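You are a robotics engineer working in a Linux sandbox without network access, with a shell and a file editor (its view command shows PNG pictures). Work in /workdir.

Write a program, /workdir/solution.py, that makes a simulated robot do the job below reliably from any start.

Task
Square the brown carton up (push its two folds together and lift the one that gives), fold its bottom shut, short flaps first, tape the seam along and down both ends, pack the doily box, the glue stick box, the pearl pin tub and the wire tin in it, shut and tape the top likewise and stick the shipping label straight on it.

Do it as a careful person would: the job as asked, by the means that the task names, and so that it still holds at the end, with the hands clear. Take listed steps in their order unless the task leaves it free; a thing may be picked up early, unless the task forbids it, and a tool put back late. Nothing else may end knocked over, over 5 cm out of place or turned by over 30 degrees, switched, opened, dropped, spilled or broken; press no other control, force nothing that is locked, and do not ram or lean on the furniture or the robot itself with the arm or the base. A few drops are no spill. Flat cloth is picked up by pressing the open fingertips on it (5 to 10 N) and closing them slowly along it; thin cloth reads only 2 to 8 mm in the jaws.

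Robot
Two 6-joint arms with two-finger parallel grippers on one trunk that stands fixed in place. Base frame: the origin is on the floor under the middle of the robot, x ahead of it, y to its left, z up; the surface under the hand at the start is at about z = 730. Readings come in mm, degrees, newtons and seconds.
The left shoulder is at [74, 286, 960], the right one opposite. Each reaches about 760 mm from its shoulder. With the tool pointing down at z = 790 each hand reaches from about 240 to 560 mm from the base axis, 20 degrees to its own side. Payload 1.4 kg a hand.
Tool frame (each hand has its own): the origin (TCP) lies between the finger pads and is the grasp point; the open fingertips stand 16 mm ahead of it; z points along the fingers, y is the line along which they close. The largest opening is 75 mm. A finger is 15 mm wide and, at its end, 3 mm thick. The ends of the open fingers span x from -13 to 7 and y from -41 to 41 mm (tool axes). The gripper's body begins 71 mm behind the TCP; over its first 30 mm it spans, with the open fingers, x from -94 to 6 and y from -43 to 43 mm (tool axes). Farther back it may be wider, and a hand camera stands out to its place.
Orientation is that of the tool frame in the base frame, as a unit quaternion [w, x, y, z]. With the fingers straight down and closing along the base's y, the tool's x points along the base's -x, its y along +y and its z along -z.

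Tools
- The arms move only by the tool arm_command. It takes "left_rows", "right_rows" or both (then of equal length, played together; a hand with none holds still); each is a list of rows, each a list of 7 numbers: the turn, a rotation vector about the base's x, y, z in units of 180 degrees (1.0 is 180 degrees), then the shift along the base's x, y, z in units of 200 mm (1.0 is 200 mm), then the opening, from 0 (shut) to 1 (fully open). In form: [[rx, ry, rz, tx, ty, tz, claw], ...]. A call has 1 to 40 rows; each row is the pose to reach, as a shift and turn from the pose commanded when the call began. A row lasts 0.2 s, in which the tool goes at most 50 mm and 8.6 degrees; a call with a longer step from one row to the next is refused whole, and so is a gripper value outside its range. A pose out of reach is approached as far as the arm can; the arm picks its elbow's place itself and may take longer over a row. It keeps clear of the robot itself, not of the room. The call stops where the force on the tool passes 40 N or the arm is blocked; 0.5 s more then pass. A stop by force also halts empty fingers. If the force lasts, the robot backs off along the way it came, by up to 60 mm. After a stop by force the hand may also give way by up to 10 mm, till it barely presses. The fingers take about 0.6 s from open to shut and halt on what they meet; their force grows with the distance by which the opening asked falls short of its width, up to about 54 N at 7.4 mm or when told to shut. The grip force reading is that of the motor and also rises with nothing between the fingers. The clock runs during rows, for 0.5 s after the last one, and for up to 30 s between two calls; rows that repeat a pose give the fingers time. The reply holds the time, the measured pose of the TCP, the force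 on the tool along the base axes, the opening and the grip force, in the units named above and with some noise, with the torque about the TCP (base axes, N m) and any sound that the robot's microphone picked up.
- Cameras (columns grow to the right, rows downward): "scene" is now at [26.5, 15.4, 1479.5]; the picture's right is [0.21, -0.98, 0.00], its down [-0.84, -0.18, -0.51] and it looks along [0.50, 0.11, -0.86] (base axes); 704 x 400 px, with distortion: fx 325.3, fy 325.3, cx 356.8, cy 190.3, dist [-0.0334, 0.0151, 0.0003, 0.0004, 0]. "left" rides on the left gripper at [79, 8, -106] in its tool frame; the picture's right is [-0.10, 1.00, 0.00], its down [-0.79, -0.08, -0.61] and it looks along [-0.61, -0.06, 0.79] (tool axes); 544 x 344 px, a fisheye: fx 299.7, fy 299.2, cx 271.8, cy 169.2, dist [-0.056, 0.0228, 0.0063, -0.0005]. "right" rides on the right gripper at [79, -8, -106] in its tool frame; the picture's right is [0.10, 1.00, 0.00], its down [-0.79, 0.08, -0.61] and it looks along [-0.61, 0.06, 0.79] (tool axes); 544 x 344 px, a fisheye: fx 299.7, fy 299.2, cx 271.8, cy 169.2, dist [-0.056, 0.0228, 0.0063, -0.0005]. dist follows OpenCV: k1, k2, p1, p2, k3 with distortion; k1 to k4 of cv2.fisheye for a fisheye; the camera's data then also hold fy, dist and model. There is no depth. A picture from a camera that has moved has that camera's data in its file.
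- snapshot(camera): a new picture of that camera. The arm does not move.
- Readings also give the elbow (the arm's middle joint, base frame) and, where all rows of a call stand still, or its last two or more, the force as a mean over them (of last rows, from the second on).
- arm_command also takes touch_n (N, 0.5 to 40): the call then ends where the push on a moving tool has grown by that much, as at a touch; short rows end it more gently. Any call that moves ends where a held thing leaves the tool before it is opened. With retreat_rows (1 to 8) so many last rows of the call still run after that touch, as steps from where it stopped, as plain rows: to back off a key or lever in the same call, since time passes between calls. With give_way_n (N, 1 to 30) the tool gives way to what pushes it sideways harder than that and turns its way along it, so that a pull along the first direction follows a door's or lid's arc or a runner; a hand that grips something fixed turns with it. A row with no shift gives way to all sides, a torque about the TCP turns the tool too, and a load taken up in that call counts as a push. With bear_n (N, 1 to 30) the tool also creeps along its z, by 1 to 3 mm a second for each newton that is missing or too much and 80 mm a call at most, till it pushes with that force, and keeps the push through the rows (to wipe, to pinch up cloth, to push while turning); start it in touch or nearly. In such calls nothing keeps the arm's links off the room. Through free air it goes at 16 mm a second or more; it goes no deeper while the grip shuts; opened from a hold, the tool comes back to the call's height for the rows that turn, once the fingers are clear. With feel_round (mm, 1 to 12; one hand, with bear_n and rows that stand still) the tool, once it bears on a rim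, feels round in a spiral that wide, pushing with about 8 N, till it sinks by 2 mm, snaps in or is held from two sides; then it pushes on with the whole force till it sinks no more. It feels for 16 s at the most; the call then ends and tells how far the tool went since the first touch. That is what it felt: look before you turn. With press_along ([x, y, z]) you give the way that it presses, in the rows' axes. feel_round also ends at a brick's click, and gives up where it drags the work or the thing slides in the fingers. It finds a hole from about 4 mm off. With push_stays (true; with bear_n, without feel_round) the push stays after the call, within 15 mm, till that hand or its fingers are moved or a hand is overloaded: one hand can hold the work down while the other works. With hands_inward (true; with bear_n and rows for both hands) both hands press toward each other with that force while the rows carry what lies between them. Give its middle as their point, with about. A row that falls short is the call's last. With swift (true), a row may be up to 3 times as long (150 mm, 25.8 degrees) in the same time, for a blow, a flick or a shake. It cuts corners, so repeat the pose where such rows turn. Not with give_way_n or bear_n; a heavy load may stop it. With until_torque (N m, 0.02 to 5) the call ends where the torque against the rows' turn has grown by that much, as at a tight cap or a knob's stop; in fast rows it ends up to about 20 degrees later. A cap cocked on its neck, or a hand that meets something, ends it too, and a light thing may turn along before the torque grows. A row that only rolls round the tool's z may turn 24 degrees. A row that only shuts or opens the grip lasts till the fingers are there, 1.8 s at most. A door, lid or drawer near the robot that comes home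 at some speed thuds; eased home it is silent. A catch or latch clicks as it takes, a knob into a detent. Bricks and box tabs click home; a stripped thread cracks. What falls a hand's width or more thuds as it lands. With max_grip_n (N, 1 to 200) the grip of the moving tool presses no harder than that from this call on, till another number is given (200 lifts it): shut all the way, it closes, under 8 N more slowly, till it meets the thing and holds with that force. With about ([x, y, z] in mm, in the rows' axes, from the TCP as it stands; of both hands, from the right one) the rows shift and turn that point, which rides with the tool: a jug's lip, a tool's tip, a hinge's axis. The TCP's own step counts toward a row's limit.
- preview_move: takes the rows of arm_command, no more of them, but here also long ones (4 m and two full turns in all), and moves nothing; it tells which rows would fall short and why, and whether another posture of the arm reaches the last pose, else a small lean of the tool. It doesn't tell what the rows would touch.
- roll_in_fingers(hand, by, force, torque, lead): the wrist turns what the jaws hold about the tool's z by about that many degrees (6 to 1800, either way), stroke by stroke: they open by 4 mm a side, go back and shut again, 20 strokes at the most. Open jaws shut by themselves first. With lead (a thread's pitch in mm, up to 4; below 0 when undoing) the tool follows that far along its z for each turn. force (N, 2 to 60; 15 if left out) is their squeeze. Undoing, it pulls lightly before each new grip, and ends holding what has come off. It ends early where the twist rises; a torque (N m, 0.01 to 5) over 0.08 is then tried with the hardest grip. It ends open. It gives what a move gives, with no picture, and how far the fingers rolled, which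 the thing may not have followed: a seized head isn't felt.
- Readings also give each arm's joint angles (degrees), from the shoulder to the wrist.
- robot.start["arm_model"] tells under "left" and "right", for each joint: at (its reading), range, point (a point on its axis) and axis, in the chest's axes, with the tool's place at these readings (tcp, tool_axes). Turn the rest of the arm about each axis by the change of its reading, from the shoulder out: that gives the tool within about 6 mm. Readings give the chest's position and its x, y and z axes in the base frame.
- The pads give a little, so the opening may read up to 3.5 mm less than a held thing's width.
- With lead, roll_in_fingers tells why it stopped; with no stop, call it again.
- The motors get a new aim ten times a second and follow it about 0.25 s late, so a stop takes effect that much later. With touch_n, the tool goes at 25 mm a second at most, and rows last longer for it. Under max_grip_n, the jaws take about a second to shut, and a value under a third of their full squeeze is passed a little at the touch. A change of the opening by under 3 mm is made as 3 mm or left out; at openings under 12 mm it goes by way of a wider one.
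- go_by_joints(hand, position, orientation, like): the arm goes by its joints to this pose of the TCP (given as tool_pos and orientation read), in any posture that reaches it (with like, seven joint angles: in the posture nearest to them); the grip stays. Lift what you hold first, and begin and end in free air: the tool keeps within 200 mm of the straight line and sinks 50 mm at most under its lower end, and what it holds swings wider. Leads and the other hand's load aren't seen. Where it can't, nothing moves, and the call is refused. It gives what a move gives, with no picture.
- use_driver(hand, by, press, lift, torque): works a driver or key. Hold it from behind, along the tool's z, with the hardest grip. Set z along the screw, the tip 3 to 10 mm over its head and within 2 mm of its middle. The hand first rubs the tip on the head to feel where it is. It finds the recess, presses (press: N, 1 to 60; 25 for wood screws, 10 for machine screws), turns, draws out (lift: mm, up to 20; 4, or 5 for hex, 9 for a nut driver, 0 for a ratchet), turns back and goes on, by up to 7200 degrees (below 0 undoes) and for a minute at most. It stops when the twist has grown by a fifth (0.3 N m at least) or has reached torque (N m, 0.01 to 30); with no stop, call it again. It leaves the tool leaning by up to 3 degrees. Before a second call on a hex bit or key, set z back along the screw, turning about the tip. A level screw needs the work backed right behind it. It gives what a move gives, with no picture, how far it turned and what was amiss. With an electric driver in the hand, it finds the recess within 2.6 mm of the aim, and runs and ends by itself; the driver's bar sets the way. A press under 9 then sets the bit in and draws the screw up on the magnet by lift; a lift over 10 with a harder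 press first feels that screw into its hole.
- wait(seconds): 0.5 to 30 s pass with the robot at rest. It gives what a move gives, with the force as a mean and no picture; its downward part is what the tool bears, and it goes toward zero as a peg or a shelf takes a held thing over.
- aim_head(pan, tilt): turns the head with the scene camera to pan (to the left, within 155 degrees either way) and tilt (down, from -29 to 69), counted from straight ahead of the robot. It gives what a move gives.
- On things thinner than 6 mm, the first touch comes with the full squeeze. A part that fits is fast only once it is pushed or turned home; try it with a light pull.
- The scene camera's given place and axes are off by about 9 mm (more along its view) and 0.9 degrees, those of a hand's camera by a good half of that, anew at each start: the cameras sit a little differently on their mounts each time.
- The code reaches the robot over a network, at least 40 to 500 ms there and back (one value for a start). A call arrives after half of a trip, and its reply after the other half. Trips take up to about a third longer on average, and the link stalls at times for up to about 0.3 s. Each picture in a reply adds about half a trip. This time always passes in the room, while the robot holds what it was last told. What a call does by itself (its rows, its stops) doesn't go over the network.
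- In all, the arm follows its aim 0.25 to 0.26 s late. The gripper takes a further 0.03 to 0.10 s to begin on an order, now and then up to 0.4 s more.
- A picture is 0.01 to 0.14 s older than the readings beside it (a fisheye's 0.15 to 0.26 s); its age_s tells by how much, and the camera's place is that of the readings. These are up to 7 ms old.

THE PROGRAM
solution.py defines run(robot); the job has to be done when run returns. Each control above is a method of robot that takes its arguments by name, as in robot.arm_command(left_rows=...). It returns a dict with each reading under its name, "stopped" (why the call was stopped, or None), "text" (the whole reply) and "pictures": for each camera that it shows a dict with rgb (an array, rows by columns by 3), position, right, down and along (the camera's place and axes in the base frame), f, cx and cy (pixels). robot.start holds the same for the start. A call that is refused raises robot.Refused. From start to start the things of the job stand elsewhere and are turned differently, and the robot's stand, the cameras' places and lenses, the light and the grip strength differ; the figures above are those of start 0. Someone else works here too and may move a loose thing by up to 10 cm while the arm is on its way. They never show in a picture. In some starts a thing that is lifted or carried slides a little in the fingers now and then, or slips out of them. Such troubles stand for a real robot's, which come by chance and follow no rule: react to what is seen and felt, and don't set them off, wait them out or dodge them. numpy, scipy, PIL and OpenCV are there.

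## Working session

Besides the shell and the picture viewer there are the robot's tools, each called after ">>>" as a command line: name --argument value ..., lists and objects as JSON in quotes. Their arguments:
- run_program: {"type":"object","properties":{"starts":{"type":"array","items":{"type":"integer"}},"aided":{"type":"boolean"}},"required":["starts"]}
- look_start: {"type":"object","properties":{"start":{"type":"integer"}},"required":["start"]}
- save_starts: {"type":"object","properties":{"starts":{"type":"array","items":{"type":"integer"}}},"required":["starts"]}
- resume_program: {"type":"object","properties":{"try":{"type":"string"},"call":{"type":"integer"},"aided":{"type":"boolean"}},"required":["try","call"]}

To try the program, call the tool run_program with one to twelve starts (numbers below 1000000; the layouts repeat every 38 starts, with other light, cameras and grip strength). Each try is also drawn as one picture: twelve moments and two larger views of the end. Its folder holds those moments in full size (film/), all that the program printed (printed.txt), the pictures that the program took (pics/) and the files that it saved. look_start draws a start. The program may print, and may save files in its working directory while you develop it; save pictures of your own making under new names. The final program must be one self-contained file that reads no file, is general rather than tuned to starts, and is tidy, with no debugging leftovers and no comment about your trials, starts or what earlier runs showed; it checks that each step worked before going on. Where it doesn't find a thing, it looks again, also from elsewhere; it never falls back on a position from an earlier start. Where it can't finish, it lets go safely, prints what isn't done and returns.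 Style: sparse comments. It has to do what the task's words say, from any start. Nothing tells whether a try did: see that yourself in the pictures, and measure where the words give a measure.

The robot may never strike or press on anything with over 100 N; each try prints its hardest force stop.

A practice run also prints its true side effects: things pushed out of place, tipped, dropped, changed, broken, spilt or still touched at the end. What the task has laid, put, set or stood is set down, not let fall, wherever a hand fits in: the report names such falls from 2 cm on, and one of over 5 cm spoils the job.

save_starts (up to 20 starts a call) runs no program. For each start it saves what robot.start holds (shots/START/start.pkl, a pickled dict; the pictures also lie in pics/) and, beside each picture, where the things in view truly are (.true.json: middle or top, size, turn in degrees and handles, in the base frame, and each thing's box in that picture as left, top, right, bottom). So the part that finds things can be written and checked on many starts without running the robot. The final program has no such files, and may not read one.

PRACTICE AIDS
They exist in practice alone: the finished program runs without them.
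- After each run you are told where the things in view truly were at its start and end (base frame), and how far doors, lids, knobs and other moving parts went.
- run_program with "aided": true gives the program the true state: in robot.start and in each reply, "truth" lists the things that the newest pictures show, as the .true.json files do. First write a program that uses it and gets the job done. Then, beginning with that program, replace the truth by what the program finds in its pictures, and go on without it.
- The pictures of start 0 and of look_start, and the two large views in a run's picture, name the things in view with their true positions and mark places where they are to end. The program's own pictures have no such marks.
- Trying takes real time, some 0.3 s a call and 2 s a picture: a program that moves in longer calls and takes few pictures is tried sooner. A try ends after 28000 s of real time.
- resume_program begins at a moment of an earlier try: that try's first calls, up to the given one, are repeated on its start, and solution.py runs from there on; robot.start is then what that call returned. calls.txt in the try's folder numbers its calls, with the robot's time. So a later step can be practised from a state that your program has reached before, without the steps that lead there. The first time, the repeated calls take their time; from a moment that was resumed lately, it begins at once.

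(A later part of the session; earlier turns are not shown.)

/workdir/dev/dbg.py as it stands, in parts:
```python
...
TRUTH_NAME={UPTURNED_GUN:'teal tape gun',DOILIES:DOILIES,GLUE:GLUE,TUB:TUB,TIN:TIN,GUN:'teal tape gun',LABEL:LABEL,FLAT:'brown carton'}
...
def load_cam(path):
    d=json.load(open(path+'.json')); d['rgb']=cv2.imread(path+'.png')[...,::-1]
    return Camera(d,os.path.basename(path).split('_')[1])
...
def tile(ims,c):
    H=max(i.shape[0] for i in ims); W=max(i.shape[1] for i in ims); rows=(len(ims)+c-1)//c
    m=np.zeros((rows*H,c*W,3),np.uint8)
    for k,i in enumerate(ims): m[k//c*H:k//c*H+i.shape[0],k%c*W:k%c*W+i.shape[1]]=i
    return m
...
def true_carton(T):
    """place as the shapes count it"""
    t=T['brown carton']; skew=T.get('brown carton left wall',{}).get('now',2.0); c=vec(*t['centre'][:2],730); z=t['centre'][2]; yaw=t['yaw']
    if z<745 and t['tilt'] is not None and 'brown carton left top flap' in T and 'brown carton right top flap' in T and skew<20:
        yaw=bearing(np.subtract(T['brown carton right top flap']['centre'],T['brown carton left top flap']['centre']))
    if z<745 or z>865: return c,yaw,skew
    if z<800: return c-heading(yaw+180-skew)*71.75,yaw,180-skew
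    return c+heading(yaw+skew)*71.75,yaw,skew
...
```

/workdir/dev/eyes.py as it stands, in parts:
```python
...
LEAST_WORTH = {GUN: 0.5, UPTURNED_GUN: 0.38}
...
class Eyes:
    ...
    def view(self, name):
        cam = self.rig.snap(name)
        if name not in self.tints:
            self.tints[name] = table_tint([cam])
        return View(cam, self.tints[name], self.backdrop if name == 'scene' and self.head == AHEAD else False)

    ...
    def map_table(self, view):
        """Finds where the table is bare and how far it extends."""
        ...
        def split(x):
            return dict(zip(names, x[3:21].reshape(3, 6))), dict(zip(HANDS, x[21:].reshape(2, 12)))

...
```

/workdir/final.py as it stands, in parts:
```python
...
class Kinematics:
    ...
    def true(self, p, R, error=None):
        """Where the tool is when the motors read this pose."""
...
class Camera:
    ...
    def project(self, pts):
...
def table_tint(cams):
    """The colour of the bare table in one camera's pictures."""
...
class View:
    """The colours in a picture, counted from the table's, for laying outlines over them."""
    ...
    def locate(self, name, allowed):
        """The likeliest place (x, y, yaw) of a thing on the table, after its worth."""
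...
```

View /workdir/tmp/b.png

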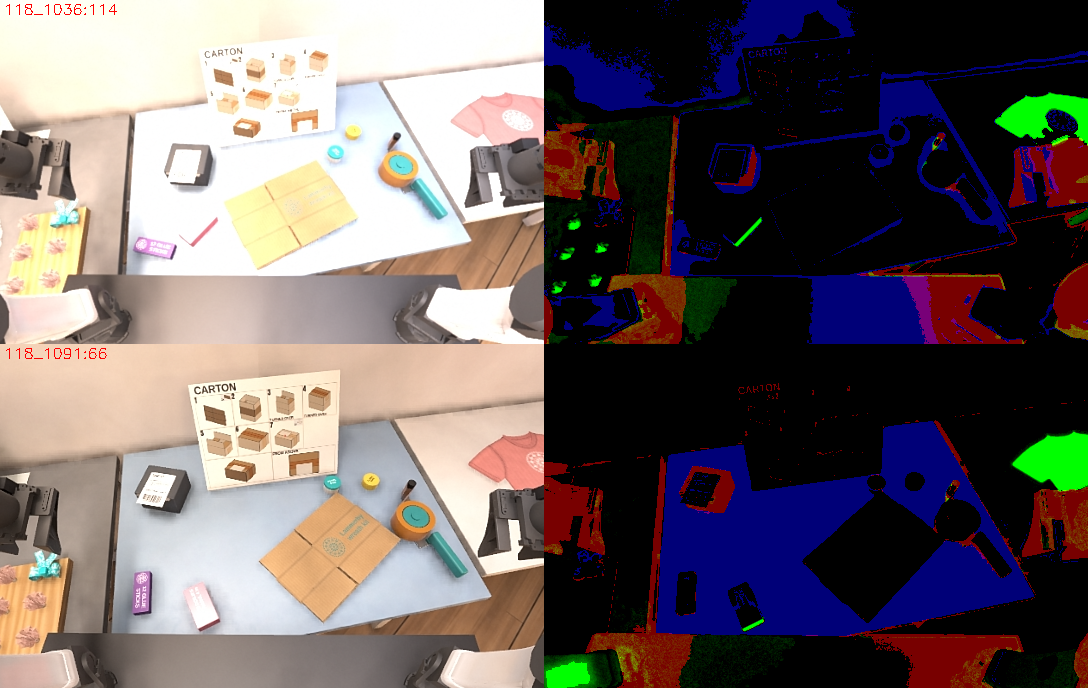

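View /workdir/tmp/a.png

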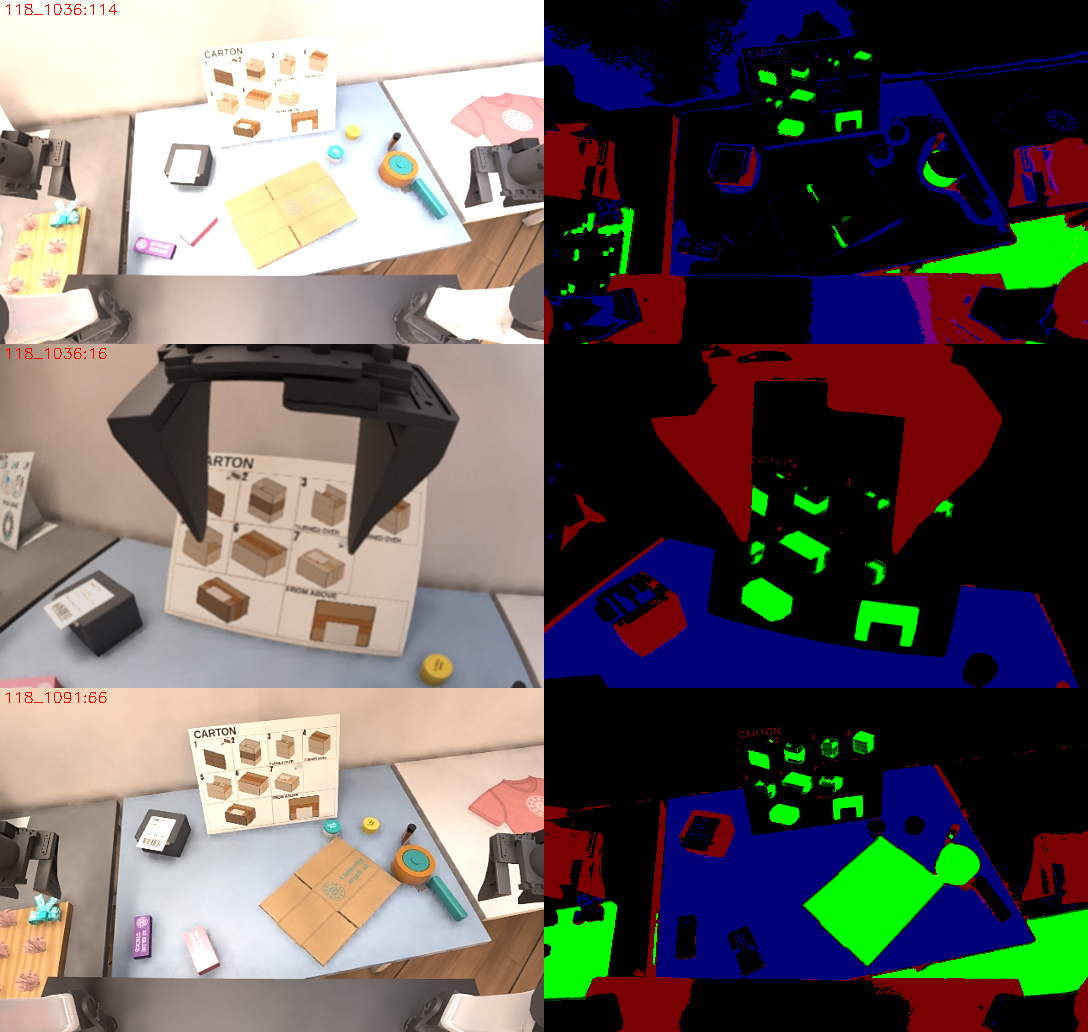

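>>> save_starts --starts '[2000,2001,2002,2003,2004,2005,2006,2007,2008,2009,2010,2011,2012,2013,2014,2015,2016,2017,2018,2019]'

```text
shots/2000: start.pkl, pics/000_scene.true.json, pics/000_right.true.json, pics/000_left.true.json
shots/2001: start.pkl, pics/000_scene.true.json, pics/000_right.true.json, pics/000_left.true.json
shots/2002: start.pkl, pics/000_scene.true.json, pics/000_right.true.json, pics/000_left.true.json
shots/2003: start.pkl, pics/000_scene.true.json, pics/000_right.true.json, pics/000_left.true.json
shots/2004: start.pkl, pics/000_scene.true.json, pics/000_right.true.json, pics/000_left.true.json
shots/2005: start.pkl, pics/000_scene.true.json, pics/000_right.true.json, pics/000_left.true.json
shots/2006: start.pkl, pics/000_scene.true.json, pics/000_right.true.json, pics/000_left.true.json
shots/2007: start.pkl, pics/000_scene.true.json, pics/000_right.true.json, pics/000_left.true.json
shots/2008: start.pkl, pics/000_scene.true.json, pics/000_right.true.json, pics/000_left.true.json
shots/2009: start.pkl, pics/000_scene.true.json, pics/000_right.true.json, pics/000_left.true.json
shots/2010: start.pkl, pics/000_scene.true.json, pics/000_right.true.json, pics/000_left.true.json
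shots/2011: start.pkl, pics/000_scene.true.json, pics/000_right.true.json, pics/000_left.true.json
shots/2012: start.pkl, pics/000_scene.true.json, pics/000_right.true.json, pics/000_left.true.json
shots/2013: start.pkl, pics/000_scene.true.json, pics/000_right.true.json, pics/000_left.true.json
shots/2014: start.pkl, pics/000_scene.true.json, pics/000_right.true.json, pics/000_left.true.json
shots/2015: start.pkl, pics/000_scene.true.json, pics/000_right.true.json, pics/000_left.true.json
shots/2016: start.pkl, pics/000_scene.true.json, pics/000_right.true.json, pics/000_left.true.json
shots/2017: start.pkl, pics/000_scene.true.json, pics/000_right.true.json, pics/000_left.true.json
shots/2018: start.pkl, pics/000_scene.true.json, pics/000_right.true.json, pics/000_left.true.json
shots/2019: start.pkl, pics/000_scene.true.json, pics/000_right.true.json, pics/000_left.true.json
```

>>> save_starts --starts '[2020,2021,2022,2023,2024,2025,2026,2027,2028,2029,2030,2031,2032,2033,2034,2035,2036,2037,2038,2039]'

```text
shots/2020: start.pkl, pics/000_scene.true.json, pics/000_right.true.json, pics/000_left.true.json
shots/2021: start.pkl, pics/000_scene.true.json, pics/000_right.true.json, pics/000_left.true.json
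shots/2022: start.pkl, pics/000_scene.true.json, pics/000_right.true.json, pics/000_left.true.json
shots/2023: start.pkl, pics/000_scene.true.json, pics/000_right.true.json, pics/000_left.true.json
shots/2024: start.pkl, pics/000_scene.true.json, pics/000_right.true.json, pics/000_left.true.json
shots/2025: start.pkl, pics/000_scene.true.json, pics/000_right.true.json, pics/000_left.true.json
shots/2026: start.pkl, pics/000_scene.true.json, pics/000_right.true.json, pics/000_left.true.json
shots/2027: start.pkl, pics/000_scene.true.json, pics/000_right.true.json, pics/000_left.true.json
shots/2028: start.pkl, pics/000_scene.true.json, pics/000_right.true.json, pics/000_left.true.json
shots/2029: start.pkl, pics/000_scene.true.json, pics/000_right.true.json, pics/000_left.true.json
shots/2030: start.pkl, pics/000_scene.true.json, pics/000_right.true.json, pics/000_left.true.json
shots/2031: start.pkl, pics/000_scene.true.json, pics/000_right.true.json, pics/000_left.true.json
shots/2032: start.pkl, pics/000_scene.true.json, pics/000_right.true.json, pics/000_left.true.json
shots/2033: start.pkl, pics/000_scene.true.json, pics/000_right.true.json, pics/000_left.true.json
shots/2034: start.pkl, pics/000_scene.true.json, pics/000_right.true.json, pics/000_left.true.json
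shots/2035: start.pkl, pics/000_scene.true.json, pics/000_right.true.json, pics/000_left.true.json
shots/2036: start.pkl, pics/000_scene.true.json, pics/000_right.true.json, pics/000_left.true.json
shots/2037: start.pkl, pics/000_scene.true.json, pics/000_right.true.json, pics/000_left.true.json
shots/2038: start.pkl, pics/000_scene.true.json, pics/000_right.true.json, pics/000_left.true.json
shots/2039: start.pkl, pics/000_scene.true.json, pics/000_right.true.json, pics/000_left.true.json
```

>>> save_starts --starts '[2040,2041,2042,2043,2044,2045,2046,2047,2048,2049,2050,2051,2052,2053,2054,2055,2056,2057,2058,2059]'

```text
shots/2040: start.pkl, pics/000_scene.true.json, pics/000_right.true.json, pics/000_left.true.json
shots/2041: start.pkl, pics/000_scene.true.json, pics/000_right.true.json, pics/000_left.true.json
shots/2042: start.pkl, pics/000_scene.true.json, pics/000_right.true.json, pics/000_left.true.json
shots/2043: start.pkl, pics/000_scene.true.json, pics/000_right.true.json, pics/000_left.true.json
shots/2044: start.pkl, pics/000_scene.true.json, pics/000_right.true.json, pics/000_left.true.json
shots/2045: start.pkl, pics/000_scene.true.json, pics/000_right.true.json, pics/000_left.true.json
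shots/2046: start.pkl, pics/000_scene.true.json, pics/000_right.true.json, pics/000_left.true.json
shots/2047: start.pkl, pics/000_scene.true.json, pics/000_right.true.json, pics/000_left.true.json
shots/2048: start.pkl, pics/000_scene.true.json, pics/000_right.true.json, pics/000_left.true.json
shots/2049: start.pkl, pics/000_scene.true.json, pics/000_right.true.json, pics/000_left.true.json
shots/2050: start.pkl, pics/000_scene.true.json, pics/000_right.true.json, pics/000_left.true.json
shots/2051: start.pkl, pics/000_scene.true.json, pics/000_right.true.json, pics/000_left.true.json
shots/2052: start.pkl, pics/000_scene.true.json, pics/000_right.true.json, pics/000_left.true.json
shots/2053: start.pkl, pics/000_scene.true.json, pics/000_right.true.json, pics/000_left.true.json
shots/2054: start.pkl, pics/000_scene.true.json, pics/000_right.true.json, pics/000_left.true.json
shots/2055: start.pkl, pics/000_scene.true.json, pics/000_right.true.json, pics/000_left.true.json
shots/2056: start.pkl, pics/000_scene.true.json, pics/000_right.true.json, pics/000_left.true.json
shots/2057: start.pkl, pics/000_scene.true.json, pics/000_right.true.json, pics/000_left.true.json
shots/2058: start.pkl, pics/000_scene.true.json, pics/000_right.true.json, pics/000_left.true.json
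shots/2059: start.pkl, pics/000_scene.true.json, pics/000_right.true.json, pics/000_left.true.json
```

>>> save_starts --starts '[2060,2061,2062,2063,2064,2065,2066,2067,2068,2069,2070,2071,2072,2073,2074,2075,2076,2077,2078,2079]'

```text
shots/2060: start.pkl, pics/000_scene.true.json, pics/000_right.true.json, pics/000_left.true.json
shots/2061: start.pkl, pics/000_scene.true.json, pics/000_right.true.json, pics/000_left.true.json
shots/2062: start.pkl, pics/000_scene.true.json, pics/000_right.true.json, pics/000_left.true.json
shots/2063: start.pkl, pics/000_scene.true.json, pics/000_right.true.json, pics/000_left.true.json
shots/2064: start.pkl, pics/000_scene.true.json, pics/000_right.true.json, pics/000_left.true.json
shots/2065: start.pkl, pics/000_scene.true.json, pics/000_right.true.json, pics/000_left.true.json
shots/2066: start.pkl, pics/000_scene.true.json, pics/000_right.true.json, pics/000_left.true.json
shots/2067: start.pkl, pics/000_scene.true.json, pics/000_right.true.json, pics/000_left.true.json
shots/2068: start.pkl, pics/000_scene.true.json, pics/000_right.true.json, pics/000_left.true.json
shots/2069: start.pkl, pics/000_scene.true.json, pics/000_right.true.json, pics/000_left.true.json
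shots/2070: start.pkl, pics/000_scene.true.json, pics/000_right.true.json, pics/000_left.true.json
shots/2071: start.pkl, pics/000_scene.true.json, pics/000_right.true.json, pics/000_left.true.json
shots/2072: start.pkl, pics/000_scene.true.json, pics/000_right.true.json, pics/000_left.true.json
shots/2073: start.pkl, pics/000_scene.true.json, pics/000_right.true.json, pics/000_left.true.json
shots/2074: start.pkl, pics/000_scene.true.json, pics/000_right.true.json, pics/000_left.true.json
shots/2075: start.pkl, pics/000_scene.true.json, pics/000_right.true.json, pics/000_left.true.json
shots/2076: start.pkl, pics/000_scene.true.json, pics/000_right.true.json, pics/000_left.true.json
shots/2077: start.pkl, pics/000_scene.true.json, pics/000_right.true.json, pics/000_left.true.json
shots/2078: start.pkl, pics/000_scene.true.json, pics/000_right.true.json, pics/000_left.true.json
shots/2079: start.pkl, pics/000_scene.true.json, pics/000_right.true.json, pics/000_left.true.json
```

>>> save_starts --starts '[2080,2081,2082,2083,2084,2085,2086,2087,2088,2089,2090,2091,2092,2093,2094,2095,2096,2097,2098,2099]'

```text
shots/2080: start.pkl, pics/000_scene.true.json, pics/000_right.true.json, pics/000_left.true.json
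shots/2081: start.pkl, pics/000_scene.true.json, pics/000_right.true.json, pics/000_left.true.json
shots/2082: start.pkl, pics/000_scene.true.json, pics/000_right.true.json, pics/000_left.true.json
shots/2083: start.pkl, pics/000_scene.true.json, pics/000_right.true.json, pics/000_left.true.json
shots/2084: start.pkl, pics/000_scene.true.json, pics/000_right.true.json, pics/000_left.true.json
shots/2085: start.pkl, pics/000_scene.true.json, pics/000_right.true.json, pics/000_left.true.json
shots/2086: start.pkl, pics/000_scene.true.json, pics/000_right.true.json, pics/000_left.true.json
shots/2087: start.pkl, pics/000_scene.true.json, pics/000_right.true.json, pics/000_left.true.json
shots/2088: start.pkl, pics/000_scene.true.json, pics/000_right.true.json, pics/000_left.true.json
shots/2089: start.pkl, pics/000_scene.true.json, pics/000_right.true.json, pics/000_left.true.json
shots/2090: start.pkl, pics/000_scene.true.json, pics/000_right.true.json, pics/000_left.true.json
shots/2091: start.pkl, pics/000_scene.true.json, pics/000_right.true.json, pics/000_left.true.json
shots/2092: start.pkl, pics/000_scene.true.json, pics/000_right.true.json, pics/000_left.true.json
shots/2093: start.pkl, pics/000_scene.true.json, pics/000_right.true.json, pics/000_left.true.json
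shots/2094: start.pkl, pics/000_scene.true.json, pics/000_right.true.json, pics/000_left.true.json
shots/2095: start.pkl, pics/000_scene.true.json, pics/000_right.true.json, pics/000_left.true.json
shots/2096: start.pkl, pics/000_scene.true.json, pics/000_right.true.json, pics/000_left.true.json
shots/2097: start.pkl, pics/000_scene.true.json, pics/000_right.true.json, pics/000_left.true.json
shots/2098: start.pkl, pics/000_scene.true.json, pics/000_right.true.json, pics/000_left.true.json
shots/2099: start.pkl, pics/000_scene.true.json, pics/000_right.true.json, pics/000_left.true.json
```

>>> save_starts --starts '[2100,2101,2102,2103,2104,2105,2106,2107,2108,2109,2110,2111,2112,2113,1036,1091,1058,1047,1003,1014]'

```text
shots/2100: start.pkl, pics/000_scene.true.json, pics/000_right.true.json, pics/000_left.true.json
shots/2101: start.pkl, pics/000_scene.true.json, pics/000_right.true.json, pics/000_left.true.json
shots/2102: start.pkl, pics/000_scene.true.json, pics/000_right.true.json, pics/000_left.true.json
shots/2103: start.pkl, pics/000_scene.true.json, pics/000_right.true.json, pics/000_left.true.json
shots/2104: start.pkl, pics/000_scene.true.json, pics/000_right.true.json, pics/000_left.true.json
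shots/2105: start.pkl, pics/000_scene.true.json, pics/000_right.true.json, pics/000_left.true.json
shots/2106: start.pkl, pics/000_scene.true.json, pics/000_right.true.json, pics/000_left.true.json
shots/2107: start.pkl, pics/000_scene.true.json, pics/000_right.true.json, pics/000_left.true.json
shots/2108: start.pkl, pics/000_scene.true.json, pics/000_right.true.json, pics/000_left.true.json
shots/2109: start.pkl, pics/000_scene.true.json, pics/000_right.true.json, pics/000_left.true.json
shots/2110: start.pkl, pics/000_scene.true.json, pics/000_right.true.json, pics/000_left.true.json
shots/2111: start.pkl, pics/000_scene.true.json, pics/000_right.true.json, pics/000_left.true.json
shots/2112: start.pkl, pics/000_scene.true.json, pics/000_right.true.json, pics/000_left.true.json
shots/2113: start.pkl, pics/000_scene.true.json, pics/000_right.true.json, pics/000_left.true.json
shots/1036: start.pkl, pics/000_scene.true.json, pics/000_right.true.json, pics/000_left.true.json
shots/1091: start.pkl, pics/000_scene.true.json, pics/000_right.true.json, pics/000_left.true.json
shots/1058: start.pkl, pics/000_scene.true.json, pics/000_right.true.json, pics/000_left.true.json
shots/1047: start.pkl, pics/000_scene.true.json, pics/000_right.true.json, pics/000_left.true.json
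shots/1003: start.pkl, pics/000_scene.true.json, pics/000_right.true.json, pics/000_left.true.json
shots/1014: start.pkl, pics/000_scene.true.json, pics/000_right.true.json, pics/000_left.true.json
```

```bash
cd /workdir/dev; cat core.py
```

```text
import math
import re
from contextlib import suppress
from functools import partial
from itertools import product
import numpy as np
import cv2
from scipy.spatial.transform import Rotation as Rot

TABLE = 730.0
X, Y, Z = np.eye(3)
HANDS = ('left', 'right')
STIFFNESS = np.array([270.0, 310, 270, 15.5, 12.2, 9.3])  # N m per radian
FLEX = np.array([0, 0.12, 0.05, 0.5, 0.75, 1.0])  # degrees per N m that the motors don't read
LEAST_BEND = 12.0  # of the elbow
WORKPLACE = np.array([380.0, -50, TABLE])


TRACE = []  # dev


def trace(*a):  # dev
    TRACE and TRACE[0](*a)  # dev


class Upset(Exception):
    """A step went otherwise than planned and may be tried again."""


class Short(Upset):
    """An arm didn't reach a pose."""


class Stuck(Exception):
    """The job can't go on."""


def vec(*a):
    return np.array(a, float)


def unit(v):
    return np.asarray(v, float) / np.linalg.norm(v)


def cross(a, b):
    return vec(a[1] * b[2] - a[2] * b[1], a[2] * b[0] - a[0] * b[2], a[0] * b[1] - a[1] * b[0])


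def turn(axis, deg):
    return spin(unit(axis) * deg)


def rotvec(R):
    return Rot.from_matrix(R).as_rotvec()


def angle(R):
    return math.degrees(np.linalg.norm(rotvec(R)))


def spin(degrees):
    return cv2.Rodrigues(np.radians(degrees))[0]


def heading(deg):
    return vec(math.cos(math.radians(deg)), math.sin(math.radians(deg)), 0)


def bearing(v):
    return math.degrees(math.atan2(v[1], v[0]))


def wrap(deg, period=360.0):
    return (deg + period / 2) % period - period / 2


def frame(z, y):
    """Tool axes with the fingers along z, closing as nearly as possible along y."""
    z = unit(z)
    y = unit(y - z * np.dot(y, z))
    return np.column_stack([cross(y, z), y, z])


def down(yaw=0.0, pitch=0.0, roll=0.0):
    """Fingers down, swung forward by pitch and to the left by roll, the whole turned by yaw."""
    return turn(Z, yaw) @ turn(Y, -pitch) @ turn(X, roll) @ np.diag([-1.0, 1.0, -1.0])


HOME = {'left': (vec(280, 410, 1000), down(0, 15)), 'right': (vec(270, -440, 1000), down(0, 15))}


class Kinematics:
    """Closed-form joint angles of one arm, with the lengths taken from the robot's arm model."""

    def __init__(self, model, chest):
        pt = np.array(model['point']) + chest
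        ax = np.array(model['axis'])
        tool = np.array(model['tool_axes'])
        self.sign = np.sign(ax[0][2])
        self.base = vec(pt[0][0], pt[0][1], pt[1][2])
        self.lead = np.linalg.norm((pt[1] - self.base)[:2])
        self.upper = np.linalg.norm(pt[3] - pt[1])
        self.fore = np.linalg.norm(pt[4] - pt[3])
        wrist = pt[6] + ax[6] * np.dot(pt[5] - pt[6], ax[6])
        self.link = np.linalg.norm(wrist - pt[4])
        self.wrist = tool @ (wrist - np.array(model['tcp']) - chest)
        used = [0, 1, 3, 4, 5, 6]
        self.range = np.array(model['range'])[used]
        self.zero = np.zeros(6)
        self.zero = np.array(model['at'])[used] - self.solve(np.array(model['tcp']) + chest, tool.T)[0]
        self.stretched = self.zero[2] + LEAST_BEND
        self.range[2, 0] = self.stretched - 5
        self.error = np.zeros(12)  # joint offsets, then shift and turn of the arm's base
        self.load = 0.0, np.zeros(3)  # weight in the hand, and its place in the tool's frame

    def solve(self, p, R):
        """Joint angles and the places of shoulder, elbow, wrist pitch and wrist yaw; None if out of reach."""
        w = p + R @ self.wrist
        e = unit((w - self.base) * [1, 1, 0])
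        n = cross(Z, e)
        z = R[:, 2]
        d = unit(z - n * np.dot(z, n))
        j4 = w - self.link * d
        s = self.base + self.lead * e
        r, h = np.dot(j4 - s, e), j4[2] - s[2]
        span = math.hypot(r, h)
        if not abs(self.upper - self.fore) + 1 < span < self.upper + self.fore:
            return None, None
        up = math.atan2(h, r) + math.acos((self.upper ** 2 + span ** 2 - self.fore ** 2) / (2 * self.upper * span))
        elbow = s + self.upper * (math.cos(up) * e + math.sin(up) * Z)
        fore = math.atan2(j4[2] - elbow[2], np.dot(j4 - elbow, e))
        dip = math.atan2(d[2], np.dot(d, e))
        a5 = cross(d, n)
        q = np.degrees([self.sign * math.atan2(e[1], e[0]), -up, up - fore, fore - dip,
                        -self.sign * math.asin(np.dot(z, n)),
                        -self.sign * math.atan2(np.dot(a5, R[:, 1]), np.dot(a5, R[:, 0]))])
        return wrap(q + self.zero), np.array([s, elbow, j4, w])

    def forward(self, q):
        """Tool pose at these joint angles, with each joint's axis and a point on it."""
        q = q - self.zero
        e = heading(self.sign * q[0])
        n = cross(Z, e)
        s = self.base + self.lead * e
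        elbow = s + self.upper * turn(n, q[1]) @ e
        j4 = elbow + self.fore * turn(n, q[1] + q[2]) @ e
        d = turn(n, q[1] + q[2] + q[3]) @ e
        w = j4 + self.link * d
        a5 = cross(d, n)
        z = turn(a5, -self.sign * q[4]) @ d
        x = turn(z, self.sign * q[5]) @ a5
        R = np.column_stack([x, cross(z, x), z])
        axes = np.array([self.sign * Z, n, n, n, -self.sign * a5, self.sign * z])
        return w - R @ self.wrist, R, axes, np.array([self.base, s, elbow, j4, w, w])

    def levers(self, q, at):
        """Motion of a point on the tool for each joint's turn (mm per radian)."""
        _, _, axes, points = self.forward(q)
        return np.cross(axes, at - points)

    def torque(self, q, weight, at):
        p, R = self.forward(q)[:2]
        return self.levers(q, p + R @ at) @ Z * -weight / 1000

    def droop(self, q):
        return FLEX * (self.torque(q, 8.0, vec(-25, 0, -95)) + self.torque(q, *self.load))

    def true(self, p, R, error=None):
        """Where the tool is when the motors read this pose."""
        error = self.error if error is None else error
        q = self.solve(p, R)[0]
        if q is not None:
            p, R = self.forward(q + self.droop(q) + error[:6])[:2]
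        T = spin(error[9:])
        return WORKPLACE + T @ (p - WORKPLACE) + error[6:9], T @ R

    def read(self, p, R):
        """What the motors have to be told for the tool to come to this pose."""
        T = spin(self.error[9:]).T
        p, R = WORKPLACE + T @ (p - WORKPLACE - self.error[6:9]), T @ R
        q = self.solve(p, R)[0]
        if q is None:
            return p, R
        q = q - self.error[:6]
        return self.forward(q - self.droop(q) - np.degrees(self.torque(q, *self.load) / STIFFNESS))[:2]

    def within(self, p, R):
        """The place, drawn back if it lies a little beyond the stretched arm."""
        out = unit((p - self.base) * [1, 1, 0])
        for back in range(20):
            q = self.solve(*self.read(p - out * back, R))[0]
            if q is not None and q[2] > self.stretched:
                return p - out * back
        return p

    def command(self, p, R):
        """What to tell the motors for a pose; the tool is turned as far as the wrist's stops need it."""
        p, R = self.read(self.within(p, R), R)
        for _ in range(8):
            q = self.solve(p, R)[0]
            if q is None:
                raise Short('out of reach')
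            allowed = np.r_[q[:3], np.clip(q[3:], self.range[3:, 0] + 1.5, self.range[3:, 1] - 1.5)]
            if np.abs(allowed - q).max() < 0.5:
                break
            R = self.forward(allowed)[1]
        return p, R

    def between(self, a, b, t):
        """A pose on the way from a to b; a wide turn takes the way of the joints, which keeps it off their stops."""
        p, R = blend(a, b, t)
        if angle(b[1] @ a[1].T) > 90:
            first, last = self.solve(*a[:2])[0], self.solve(*b[:2])[0]
            if first is not None and last is not None:
                R = self.forward(first + (last - first) * t)[1]
        return p, R

    def pressing(self, p, R, force, at=None):
        """The pose to command so that the soft joints push with this force while the tool is at (p, R)."""
        q = self.solve(p, R)[0]
        if q is None:
            return p, R
        torque = self.levers(q, p if at is None else at) @ force / 1000
        return self.forward(q + np.degrees(torque / STIFFNESS) + FLEX * torque)[:2]

    def margin(self, p, R):
        """Degrees left to the nearest joint stop (negative: not reachable)."""
        q = self.solve(*self.read(p, R))[0]
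        if q is None:
            return -99.0
        return float(np.minimum(q - self.range[:, 0], self.range[:, 1] - q).min())


class Camera:
    """A picture with its lens and its pose (columns of R: right, down, along)."""

    def __init__(self, pic, name=None):
        self.name = name
        self.rgb = np.asarray(pic['rgb'])
        self.p = np.array(pic['position'], float)
        self.R = Rot.from_matrix(np.column_stack([pic['right'], pic['down'], pic['along']])).as_matrix()
        self.given = self.p, self.R
        self.K = np.array([[pic['f'], 0, pic['cx']], [0, pic.get('fy', pic['f']), pic['cy']], [0, 0, 1.0]])
        self.dist = np.array(pic.get('dist', np.zeros(5)), float)
        self.fisheye = pic.get('model') == 'fisheye'

    def project(self, pts):
        pts = np.asarray(pts, float)
        c = (pts.reshape(-1, 3) - self.p) @ self.R
        k = self.dist
        if self.fisheye:
            r = np.hypot(c[:, 0], c[:, 1]) + 1e-9
            t = np.minimum(np.arctan2(r, c[:, 2]), 1.5)
            xy = c[:, :2] * (t * np.polyval([k[3], k[2], k[1], k[0], 1], t * t) / r)[:, None]
        else:
            x, y = (c[:, :2] / np.maximum(c[:, 2:], 1.0)).T
            s = x * x + y * y
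            g = 1 + k[0] * s + k[1] * s * s + k[4] * s ** 3
            xy = np.column_stack([x * g + 2 * k[2] * x * y + k[3] * (s + 2 * x * x),
                                  y * g + k[2] * (s + 2 * y * y) + 2 * k[3] * x * y])
        return (xy * self.K.diagonal()[:2] + self.K[:2, 2]).reshape(pts.shape[:-1] + (2,))

    def rays(self, px):
        px = np.asarray(px, float)
        if self.fisheye:
            xy = (px.reshape(-1, 2) - self.K[:2, 2]) / self.K.diagonal()[:2]
            r = np.linalg.norm(xy, axis=1) + 1e-9
            t = r.copy()
            for _ in range(12):
                t = r / np.polyval([*self.dist[3::-1], 1], t * t)
            d = np.column_stack([xy * (np.sin(t) / r)[:, None], np.cos(t)])
        else:
            xy = cv2.undistortPoints(px.reshape(-1, 1, 2), self.K, self.dist).reshape(-1, 2)
            d = np.column_stack([xy, np.ones(len(xy))])
            d /= np.linalg.norm(d, axis=1)[:, None]
        return (d @ self.R.T).reshape(px.shape[:-1] + (3,))

    def on_plane(self, px, z):
        d = self.rays(px)
        return self.p + d * ((z - self.p[2]) / d[..., 2])[..., None]


def blend(a, b, t):
    return a[0] + (b[0] - a[0]) * t, Rot.from_rotvec(rotvec(b[1] @ a[1].T) * t).as_matrix() @ a[1]


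def nearest(path, p, R):
    """The pose on a path that is closest to the given one."""
    poses = [blend(a, b, t) for a, b in zip(path, path[1:]) for t in np.linspace(0, 1, 21)]
    return min(poses, key=lambda q: np.sum((q[0] - p) ** 2) + angle(q[1] @ R.T) ** 2)


class Rig:
    """Both arms, driven by absolute poses (p, R) with the opening in mm."""

    def __init__(self, robot):
        self.robot = robot
        self.state = robot.start
        chest = np.array(robot.start['chest position'])
        self.kin = {h: Kinematics(robot.start['arm_model'][h], chest) for h in HANDS}
        self.order = {h: self.reading(h) for h in HANDS}
        self.aim = {h: self.pose(h) for h in HANDS}
        self.jaws = {h: 75.0 if self.opening(h) > 70 else self.opening(h) for h in HANDS}
        self.lens_error = {name: np.zeros(6) for name in ('scene', *HANDS)}
        self.heard = ''
        self.mount = {}
        for h in HANDS:
            cam, (p, R) = Camera(robot.start['pictures'][h], h), self.reading(h)
            self.mount[h] = R.T @ (cam.p - p), R.T @ cam.R

    def reading(self, h):
        w, x, y, z = self.state[h + '_orientation']
        return np.array(self.state[h + '_tool_pos']), Rot.from_quat([x, y, z, w]).as_matrix()

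    def pose(self, h):
        return self.kin[h].true(*self.reading(h))

    def opening(self, h):
        return self.state[h + '_opening']

    def force(self, h):
        return np.array(self.state.get(h + '_mean force', self.state[h + '_ft_force']))

    def snap(self, name):
        if name in HANDS:
            self.wait(0.5)
        cam = Camera(self.robot.snapshot(camera=name)['pictures'][name], name)
        cam.p, cam.R = self.viewpoint(cam, self.lens_error[name])
        return cam

    def viewpoint(self, cam, lens_error, arm_error=None):
        """Where a picture was truly taken from."""
        p, R = cam.given
        if cam.name in HANDS:
            at, turned = self.mount[cam.name]
            p, R = self.kin[cam.name].true(p - R @ turned.T @ at, R @ turned.T, arm_error)
            p, R = p + R @ at, R @ turned
        return p + R @ lens_error[:3], R @ spin(lens_error[3:])

    def wait(self, seconds):
        self.state = self.robot.wait(seconds=seconds)

    def play(self, tracks, carrying=False, **options):
        """tracks: hand -> one (p, R, opening) a row. Returns whether it ended at a touch that was asked for."""
        count = len(next(iter(tracks.values())))
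        first = stops = 0
        while first < count:
            rows, orders = {}, {}
            for h, track in tracks.items():
                p0, R0 = last = self.order[h]
                orders[h] = []
                for p, R, jaws in track[first:first + 40]:
                    goal = self.kin[h].command(p, R)
                    size = max(np.linalg.norm(goal[0] - last[0]) / 49.5, angle(goal[1] @ last[1].T) / 8.5)
                    last = blend(last, goal, 1 / size) if size > 1 else goal
                    orders[h].append((*last, jaws))
                rows[h + '_rows'] = [[*map(float, rotvec(R @ R0.T) / math.pi), *map(float, (p - p0) / 200),
                                      float(np.clip(jaws / 75, 0, 1))] for p, R, jaws in orders[h]]
            lead = {h: self.order[h][0] - self.reading(h)[0] for h in tracks}
            self.state = self.robot.arm_command(**rows, **options)
            self.heard += str(self.state.get('heard', ''))
            short = [text for key, text in self.state.items() if 'out of reach' in key]
            why = self.state['stopped'] or ' '.join(short)
            touched = 'as much as was asked' in why
            row = re.search(r'row (\d+)', why)
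            played = min(int(row[1]), 40) if row else 40
            for h, track in tracks.items():
                done = [(*self.aim[h], self.jaws[h])] + track[first:first + played]
                told = [self.order[h]] + orders[h][:played]
                self.aim[h], self.jaws[h], self.order[h] = done[-1][:2], done[-1][2], told[-1][:2]
                if self.state['stopped']:
                    self.aim[h], self.order[h] = nearest(done[-4:], *self.pose(h)), nearest(told[-4:], *self.reading(h))
                    aside = self.reading(h)[0] - self.order[h][0]
                    gave_way = np.clip(aside - np.clip(aside, -7, 7), -10, 10)
                    self.aim[h], self.order[h] = ((p + gave_way, R) for p, R in (self.aim[h], self.order[h]))
                elif short:
                    self.aim[h], self.order[h] = (nearest(way[-2:], p + lead[h], R)
                                                  for way, (p, R) in ((done, self.pose(h)), (told, self.reading(h))))
            for h in HANDS:
                if 'now the measured one' in why and (h in tracks or h + ' hand' in why):
                    self.aim[h], self.order[h] = self.pose(h), self.reading(h)
            if touched:
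                return True
            miss = re.search(r'short by ([\d.]+) mm', why)
            if not why:
                first += 40
            elif stops < 6 and (float(miss[1]) < 10 if miss else 'held thing left' in why and not carrying):
                rest = {h: track[min(first + played, count) - (not miss):] for h, track in tracks.items()}
                if not all(rest.values()):
                    break
                onward = self.rows_to({h: track[:1] for h, track in rest.items()}, 20.0, 6.0)
                tracks = {h: onward[h] + rest[h][1:] for h in rest}
                first, count, stops = 0, len(next(iter(tracks.values()))), stops + 1
            else:
                raise (Short if short else Upset)(why)
        return False

    def rows_to(self, paths, step, spin):
        tracks = {h: [] for h in paths}
        last = {h: (*self.aim[h], self.jaws[h]) for h in paths}
        for points in zip(*paths.values()):
            goal = {h: (np.array(w[0], float), w[1], w[2] if len(w) > 2 else last[h][2]) for h, w in zip(paths, points)}
            n = 1
            for h in paths:
                halfway = self.kin[h].between(last[h], goal[h], 0.5)[1]
                turned = angle(halfway @ last[h][1].T) + angle(goal[h][1] @ halfway.T)
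                n = max(n, math.ceil(max(np.linalg.norm(goal[h][0] - last[h][0]) / step, turned / spin) - 1e-6))
            for h in paths:
                tracks[h] += [(*self.kin[h].between(last[h], goal[h], k / n), last[h][2] + (goal[h][2] - last[h][2]) * k / n)
                              for k in range(1, n + 1)]
            last = goal
        return tracks

    def follow(self, paths, step=30.0, spin=7.0, **options):
        """paths: hand -> waypoints (p, R[, opening]); the hands pass their waypoints together."""
        return self.play(self.rows_to(paths, step, spin), **options)

    def move(self, h, p=None, R=None, jaws=None, **options):
        goal = (self.aim[h][0] if p is None else p, self.aim[h][1] if R is None else R,
                self.jaws[h] if jaws is None else jaws)
        return self.follow({h: [goal]}, **options)

    def feel(self, h, path, force, near, step=5.0):
        """Follows a path till the tool touches. Friction can feign a touch, so one not near the end has to repeat itself."""
        for _ in range(4):
            was = self.pose(h)[0]
            touched = self.follow({h: path}, step=step, touch_n=force)
            at = self.pose(h)[0]
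            if not touched or at[2] - path[-1][0][2] < near or np.linalg.norm(at - was) < 2.5:
                break
            path = path[-1:]
        return touched

    def eased(self, h, p, R, margin=14):
        """The pose, with the fingers swung away from the shoulder as far as the joints need it."""
        kin = self.kin[h]
        out = unit((p - kin.base) * [1, 1, 0])
        for back in range(0, 200, 15):
            at = p - out * back
            best = max((turn(cross(out, Z), deg) @ R for deg in range(0, 46, 5)), key=lambda R: min(kin.margin(at, R), margin))
            if kin.margin(at, best) > 2:
                return at, best
        return p, R

    def rise(self, h, height, aside=(0, 0, 0), **options):
        """Straight up at first, then eased."""
        p, R = self.aim[h]
        return self.follow({h: [(p + Z * min(height, 30), R), self.eased(h, p + Z * height + aside, R)]}, **options)

    def home(self, *hands):
        """Brings the hands out of the way, and pins their commanded poses there, which stops have left uncertain."""
        away = [h for h in hands or HANDS if np.linalg.norm(self.aim[h][0] - HOME[h][0]) > 5]
        if away:
            self.follow({h: [self.eased(h, p + Z * max(0, 1000 - p[2]), R), HOME[h]] for h in away for p, R in [self.aim[h]]},
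                        step=45, spin=8)
        for h in away:
            p, R = self.order[h]
            with suppress(self.robot.Refused):
                self.state = self.robot.go_by_joints(hand=h, position=p.tolist(), like=self.state[h + '_joint angles'],
                                                     orientation=np.roll(Rot.from_matrix(R).as_quat(), 1).tolist())

    def shift(self, h, by, **options):
        return self.move(h, self.aim[h][0] + by, **options)

    def lag(self, h):
        """What to add to a goal so that the joints' friction leaves the tool on it."""
        return np.clip(self.aim[h][0] - self.pose(h)[0], -10, 10) * 0.7

    def settle(self, h, p, **options):
        """Makes up for what the joints' friction has left of the way to p."""
        miss = np.clip(p - self.pose(h)[0], -9, 9)
        if np.abs(miss).max() > 2:
            self.shift(h, miss * 0.9, **options)

    def grip(self, h, jaws, force=200):
        return self.play({h: [(*self.aim[h], jaws)] * 2}, max_grip_n=force)
```

```bash
cd /workdir/dev; cat > lights.py <<'E'
"""lights.py [starts] : how each thing is found in the start's head picture"""
from dbg import *
def start_cam(s,name='scene'):
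    d=f'/workdir/shots/{s}/pics/000_{name}'
    T=json.load(open(d+'.true.json')); T=T if isinstance(T,list) else T.get('things',T)
    return load_cam(d),{t['name']:t for t in T}
def all_starts(): return sorted(int(s) for s in os.listdir('/workdir/shots') if s.isdigit())
def table_px(cam):
    P=np.array([(x,y,730) for x in range(260,640,20) for y in range(-380,340,20)],float); px=np.rint(cam.project(P)).astype(int)
    ok=(px>=0).all(1)&(px<cam.rgb.shape[1::-1]).all(1); return cam.rgb[px[ok,1],px[ok,0]].astype(float)
def one(s):
    cam,T=start_cam(s); eyes=Eyes(None); eyes.tints['scene']=table_tint([cam]); view=View(cam,eyes.tints['scene']); eyes.map_table(view)
    o={}
    for name in (FLAT,GUN,LABEL,*SIZE):
        t=T.get(TRUTH_NAME[name])
        if not t: o[name]=(9,0); continue
        w,x=view.locate(name,eyes.on_table)
        c=true_carton(T)[0] if name==FLAT else vec(*t['centre'])
        o[name]=(w,np.linalg.norm(x[:2]-c[:2]))
    a=table_px(cam)
    return s,view.level,(a.max(1)>=253).mean(),(a.min(1)>=250).mean(),eyes.tints['scene'],o
if __name__=='__main__':
    from multiprocessing import Pool
    S=[int(a) for a in sys.argv[1:]] or all_starts()
    R=Pool(2).map(one,S); bad=0
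    for s,l,sat,wh,tint,o in R:
        weak=[f'{n.split()[0]} {w:.2f}/{e:.0f}' for n,(w,e) in o.items() if w<LEAST_WORTH.get(n,0.62)+0.1 or e>45]
        bad+=any(w<LEAST_WORTH.get(n,0.62) or e>45 for n,(w,e) in o.items())
        if weak or sat>0.3 or len(S)<12: print(s,f'level {l:.0f} sat {sat:.2f} white {wh:.2f} tint {tint[0]:.2f} {tint[1]:.2f}',' | '.join(weak))
    print('bad',bad,'of',len(R),'levels',np.percentile([r[1] for r in R],[0,5,25,50,75,95,100]))
E
time python3 lights.py
```

```text
0 level 179 sat 0.02 white 0.00 tint -0.13 0.14 shipping 0.98/776
3 level 164 sat 0.00 white 0.00 tint -0.13 0.15 tape 0.48/172 | glue 0.00/815
6 level 164 sat 0.00 white 0.00 tint -0.08 0.07 tape 0.36/218 | shipping 0.95/345 | wire 0.52/21
8 level 186 sat 0.02 white 0.00 tint -0.06 0.06 shipping 0.99/159
10 level 162 sat 0.00 white 0.00 tint -0.12 0.13 shipping 0.98/763
12 level 175 sat 0.01 white 0.00 tint -0.07 0.09 shipping 0.95/156
13 level 179 sat 0.01 white 0.00 tint -0.06 0.09 pearl 0.71/232 | wire 0.00/758
14 level 158 sat 0.00 white 0.00 tint -0.11 0.14 tape 0.55/16
15 level 177 sat 0.00 white 0.00 tint -0.12 0.13 glue 0.48/4
16 level 144 sat 0.00 white 0.00 tint -0.11 0.14 shipping 0.88/746
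18 level 146 sat 0.00 white 0.00 tint -0.03 0.09 wire 0.50/33
20 level 178 sat 0.01 white 0.00 tint -0.04 0.04 shipping 0.92/114
21 level 150 sat 0.00 white 0.00 tint -0.12 0.11 shipping 0.90/832
23 level 184 sat 0.03 white 0.01 tint -0.04 0.08 wire 0.00/748
24 level 145 sat 0.00 white 0.00 tint -0.05 0.06 shipping 0.95/136 | doily 0.68/40
26 level 174 sat 0.00 white 0.00 tint -0.08 0.07 shipping 0.94/817
27 level 155 sat 0.00 white 0.00 tint -0.09 0.10 tape 0.36/244 | shipping 0.88/389 | wire 0.00/742
29 level 172 sat 0.00 white 0.00 tint -0.15 0.15 shipping 0.95/795
31 level 180 sat 0.01 white 0.00 tint -0.08 0.07 shipping 0.93/335
32 level 178 sat 0.00 white 0.00 tint -0.10 0.09 shipping 0.97/377
33 level 176 sat 0.00 white 0.00 tint -0.07 0.09 shipping 0.88/868
34 level 155 sat 0.00 white 0.00 tint -0.07 0.04 shipping 0.82/133
36 level 200 sat 0.07 white 0.00 tint -0.09 0.13 shipping 0.95/337
1003 level 164 sat 0.00 white 0.00 tint -0.07 0.06 glue 0.70/18
1014 level 173 sat 0.01 white 0.00 tint -0.04 0.11 shipping 0.94/811
1036 level 251 sat 0.74 white 0.42 tint 0.00 0.00 flat 0.00/352 | shipping 0.94/304 | doily 0.00/375 | glue 0.00/397
1058 level 177 sat 0.00 white 0.00 tint -0.10 0.06 shipping 0.97/360
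1091 level 200 sat 0.01 white 0.00 tint -0.03 0.04 shipping 0.95/291 | doily 0.47/19 | wire 0.00/742
2001 level 186 sat 0.02 white 0.01 tint -0.09 0.04 pearl 0.61/202 | wire 0.57/20
2003 level 138 sat 0.00 white 0.00 tint -0.07 0.05 shipping 0.90/846 | pearl 0.66/286 | wire 0.00/742
2004 level 175 sat 0.00 white 0.00 tint -0.11 0.14 shipping 0.96/845 | doily 0.00/342 | glue 0.00/534
2005 level 164 sat 0.00 white 0.00 tint -0.09 0.07 shipping 0.96/811
2007 level 177 sat 0.01 white 0.00 tint -0.11 0.14 shipping 0.91/340 | pearl 0.51/266 | wire 0.67/13
2008 level 197 sat 0.02 white 0.00 tint -0.09 0.08 shipping 0.91/810
2009 level 163 sat 0.00 white 0.00 tint -0.15 0.15 shipping 0.95/163
2010 level 173 sat 0.01 white 0.00 tint -0.09 0.12 shipping 0.93/364 | glue 0.00/463
2012 level 163 sat 0.00 white 0.00 tint -0.14 0.13 shipping 0.89/812
2014 level 164 sat 0.00 white 0.00 tint -0.08 0.09 shipping 0.99/174
2017 level 182 sat 0.01 white 0.00 tint 0.07 -0.01 tape 0.55/14
2018 level 190 sat 0.01 white 0.00 tint -0.09 0.11 shipping 0.89/236
2020 level 169 sat 0.01 white 0.00 tint -0.10 0.13 shipping 0.95/259 | pearl 0.44/18 | wire 0.57/12
2023 level 162 sat 0.01 white 0.00 tint -0.08 0.06 shipping 0.88/844
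2024 level 157 sat 0.00 white 0.00 tint -0.13 0.15 shipping 0.97/721
2026 level 170 sat 0.00 white 0.00 tint -0.12 0.12 shipping 0.92/701
2027 level 154 sat 0.00 white 0.00 tint -0.05 0.13 pearl 0.54/259 | wire 0.00/758
2028 level 155 sat 0.00 white 0.00 tint -0.05 0.06 tape 0.52/24 | glue 0.00/718
2029 level 176 sat 0.00 white 0.00 tint -0.06 0.11 shipping 0.94/136 | glue 0.67/19
2030 level 167 sat 0.01 white 0.00 tint -0.08 0.12 shipping 0.87/756
2031 level 156 sat 0.00 white 0.00 tint -0.07 0.06 shipping 0.93/126
2034 level 162 sat 0.00 white 0.00 tint -0.09 0.12 shipping 0.88/123
2035 level 166 sat 0.01 white 0.00 tint -0.10 0.13 shipping 0.98/167
2036 level 167 sat 0.03 white 0.00 tint -0.02 0.08 pearl 0.53/182
2038 level 164 sat 0.01 white 0.00 tint -0.03 0.05 shipping 0.90/188 | wire 0.78/48
2040 level 198 sat 0.01 white 0.00 tint -0.10 0.08 shipping 0.93/181 | wire 0.79/47
2041 level 151 sat 0.00 white 0.00 tint -0.05 0.08 shipping 0.93/287 | pearl 0.62/246 | wire 0.00/742
2043 level 149 sat 0.00 white 0.00 tint -0.07 0.05 shipping 0.97/826
2044 level 153 sat 0.00 white 0.00 tint -0.06 0.07 tape 0.34/281 | shipping 0.96/427 | glue 0.00/447
2045 level 167 sat 0.00 white 0.00 tint -0.09 0.12 shipping 0.79/161 | glue 0.00/542 | pearl 0.57/276
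2046 level 175 sat 0.00 white 0.00 tint -0.06 0.10 shipping 0.91/831
2048 level 164 sat 0.00 white 0.00 tint -0.15 0.13 shipping 0.94/820
2050 level 193 sat 0.02 white 0.00 tint -0.03 0.03 shipping 0.88/824
2052 level 192 sat 0.02 white 0.01 tint -0.08 0.09 shipping 0.93/187
2053 level 163 sat 0.00 white 0.00 tint -0.09 0.10 shipping 0.88/799
2055 level 170 sat 0.00 white 0.00 tint -0.09 0.10 tape 0.54/13
2056 level 159 sat 0.00 white 0.00 tint -0.07 0.08 tape 0.36/206 | shipping 0.96/726
2059 level 151 sat 0.00 white 0.00 tint -0.12 0.10 shipping 0.96/350
2060 level 195 sat 0.02 white 0.00 tint 0.05 0.00 shipping 0.86/791
2061 level 155 sat 0.00 white 0.00 tint -0.13 0.11 shipping 0.85/678 | pearl 0.52/259 | wire 0.00/672
2062 level 156 sat 0.00 white 0.00 tint -0.09 0.09 shipping 0.97/737
2065 level 254 sat 0.76 white 0.52 tint 0.00 0.00 flat 0.00/417 | shipping 0.97/710 | doily 0.00/389 | glue 0.00/502 | pearl 0.26/332 | wire 0.00/758
2066 level 188 sat 0.02 white 0.00 tint -0.03 0.07 tape 0.57/6
2067 level 175 sat 0.01 white 0.00 tint -0.06 0.08 shipping 0.98/186 | glue 0.55/13 | pearl 0.55/233 | wire 0.00/698
2068 level 177 sat 0.01 white 0.00 tint -0.08 0.10 shipping 0.88/752
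2069 level 173 sat 0.00 white 0.00 tint -0.04 0.04 flat 0.57/8
2071 level 176 sat 0.00 white 0.00 tint -0.06 0.09 shipping 0.90/782
2072 level 167 sat 0.00 white 0.00 tint -0.12 0.18 shipping 0.98/404
2073 level 187 sat 0.02 white 0.00 tint -0.04 0.09 shipping 0.90/818
2075 level 197 sat 0.03 white 0.01 tint -0.02 0.06 pearl 0.54/283 | wire 0.00/748
2078 level 168 sat 0.00 white 0.00 tint -0.12 0.15 shipping 0.94/794
2079 level 179 sat 0.00 white 0.00 tint -0.08 0.10 shipping 0.99/254 | doily 0.64/11 | wire 0.00/742
2080 level 199 sat 0.03 white 0.00 tint -0.12 0.11 shipping 0.96/849
2081 level 160 sat 0.00 white 0.00 tint -0.07 0.09 shipping 0.94/165
2082 level 180 sat 0.01 white 0.00 tint -0.09 0.10 wire 0.51/12
2083 level 183 sat 0.01 white 0.00 tint -0.14 0.11 shipping 0.90/346
2084 level 159 sat 0.00 white 0.00 tint -0.18 0.17 shipping 0.97/368
2085 level 203 sat 0.01 white 0.00 tint -0.10 0.07 shipping 0.93/355 | glue 0.00/414
2086 level 162 sat 0.00 white 0.00 tint -0.08 0.10 shipping 0.97/176
2090 level 168 sat 0.01 white 0.00 tint -0.10 0.09 shipping 0.93/164
2091 level 166 sat 0.00 white 0.00 tint -0.09 0.09 shipping 0.89/823
2093 level 169 sat 0.00 white 0.00 tint -0.09 0.09 tape 0.55/4 | wire 0.71/1
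2096 level 173 sat 0.00 white 0.00 tint -0.03 0.08 shipping 0.95/330 | doily 0.67/19
2098 level 192 sat 0.07 white 0.00 tint -0.19 0.15 shipping 0.81/378 | glue 0.00/529
2100 level 184 sat 0.01 white 0.00 tint -0.06 0.08 shipping 0.95/728
2102 level 173 sat 0.00 white 0.00 tint -0.10 0.05 shipping 0.92/155
2103 level 188 sat 0.01 white 0.00 tint -0.10 0.10 shipping 0.87/253
2104 level 195 sat 0.08 white 0.00 tint -0.13 0.11 tape 0.53/10 | glue 0.00/718
2105 level 164 sat 0.00 white 0.00 tint -0.15 0.15 glue 0.58/10 | wire 0.00/698
2106 level 208 sat 0.15 white 0.02 tint -0.14 0.10 shipping 0.98/195
2107 level 194 sat 0.05 white 0.00 tint -0.11 0.13 shipping 0.92/179
2108 level 199 sat 0.02 white 0.01 tint -0.07 0.06 shipping 0.96/805
bad 94 of 158 levels [138.3 151.3 163.4 172.8 183.9 200.4 254.3]
real	0m54.374s
user	1m44.231s
sys	0m0.804s
```

```bash
cd /workdir/dev; cat > crops.py <<'E'
from lights import *
name=sys.argv[1]; ims=[]
for s in all_starts():
    cam,T=start_cam(s); t=T.get(name)
    if not t: continue
    x,y=np.rint(cam.project(vec(*t['centre']))).astype(int); r=26
    im=np.pad(cam.rgb,((r,r),(r,r),(0,0)))[y:y+2*r,x:x+2*r,::-1]
    if im.shape[:2]!=(2*r,2*r): continue
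    im=cv2.resize(np.ascontiguousarray(im),None,fx=1.5,fy=1.5); cv2.putText(im,str(s),(1,10),0,0.35,(255,0,0),1); ims.append(im)
cv2.imwrite('/workdir/tmp/a.png',tile(ims,16))
E
python3 crops.py 'doily box'
```

```text
(no output)
```

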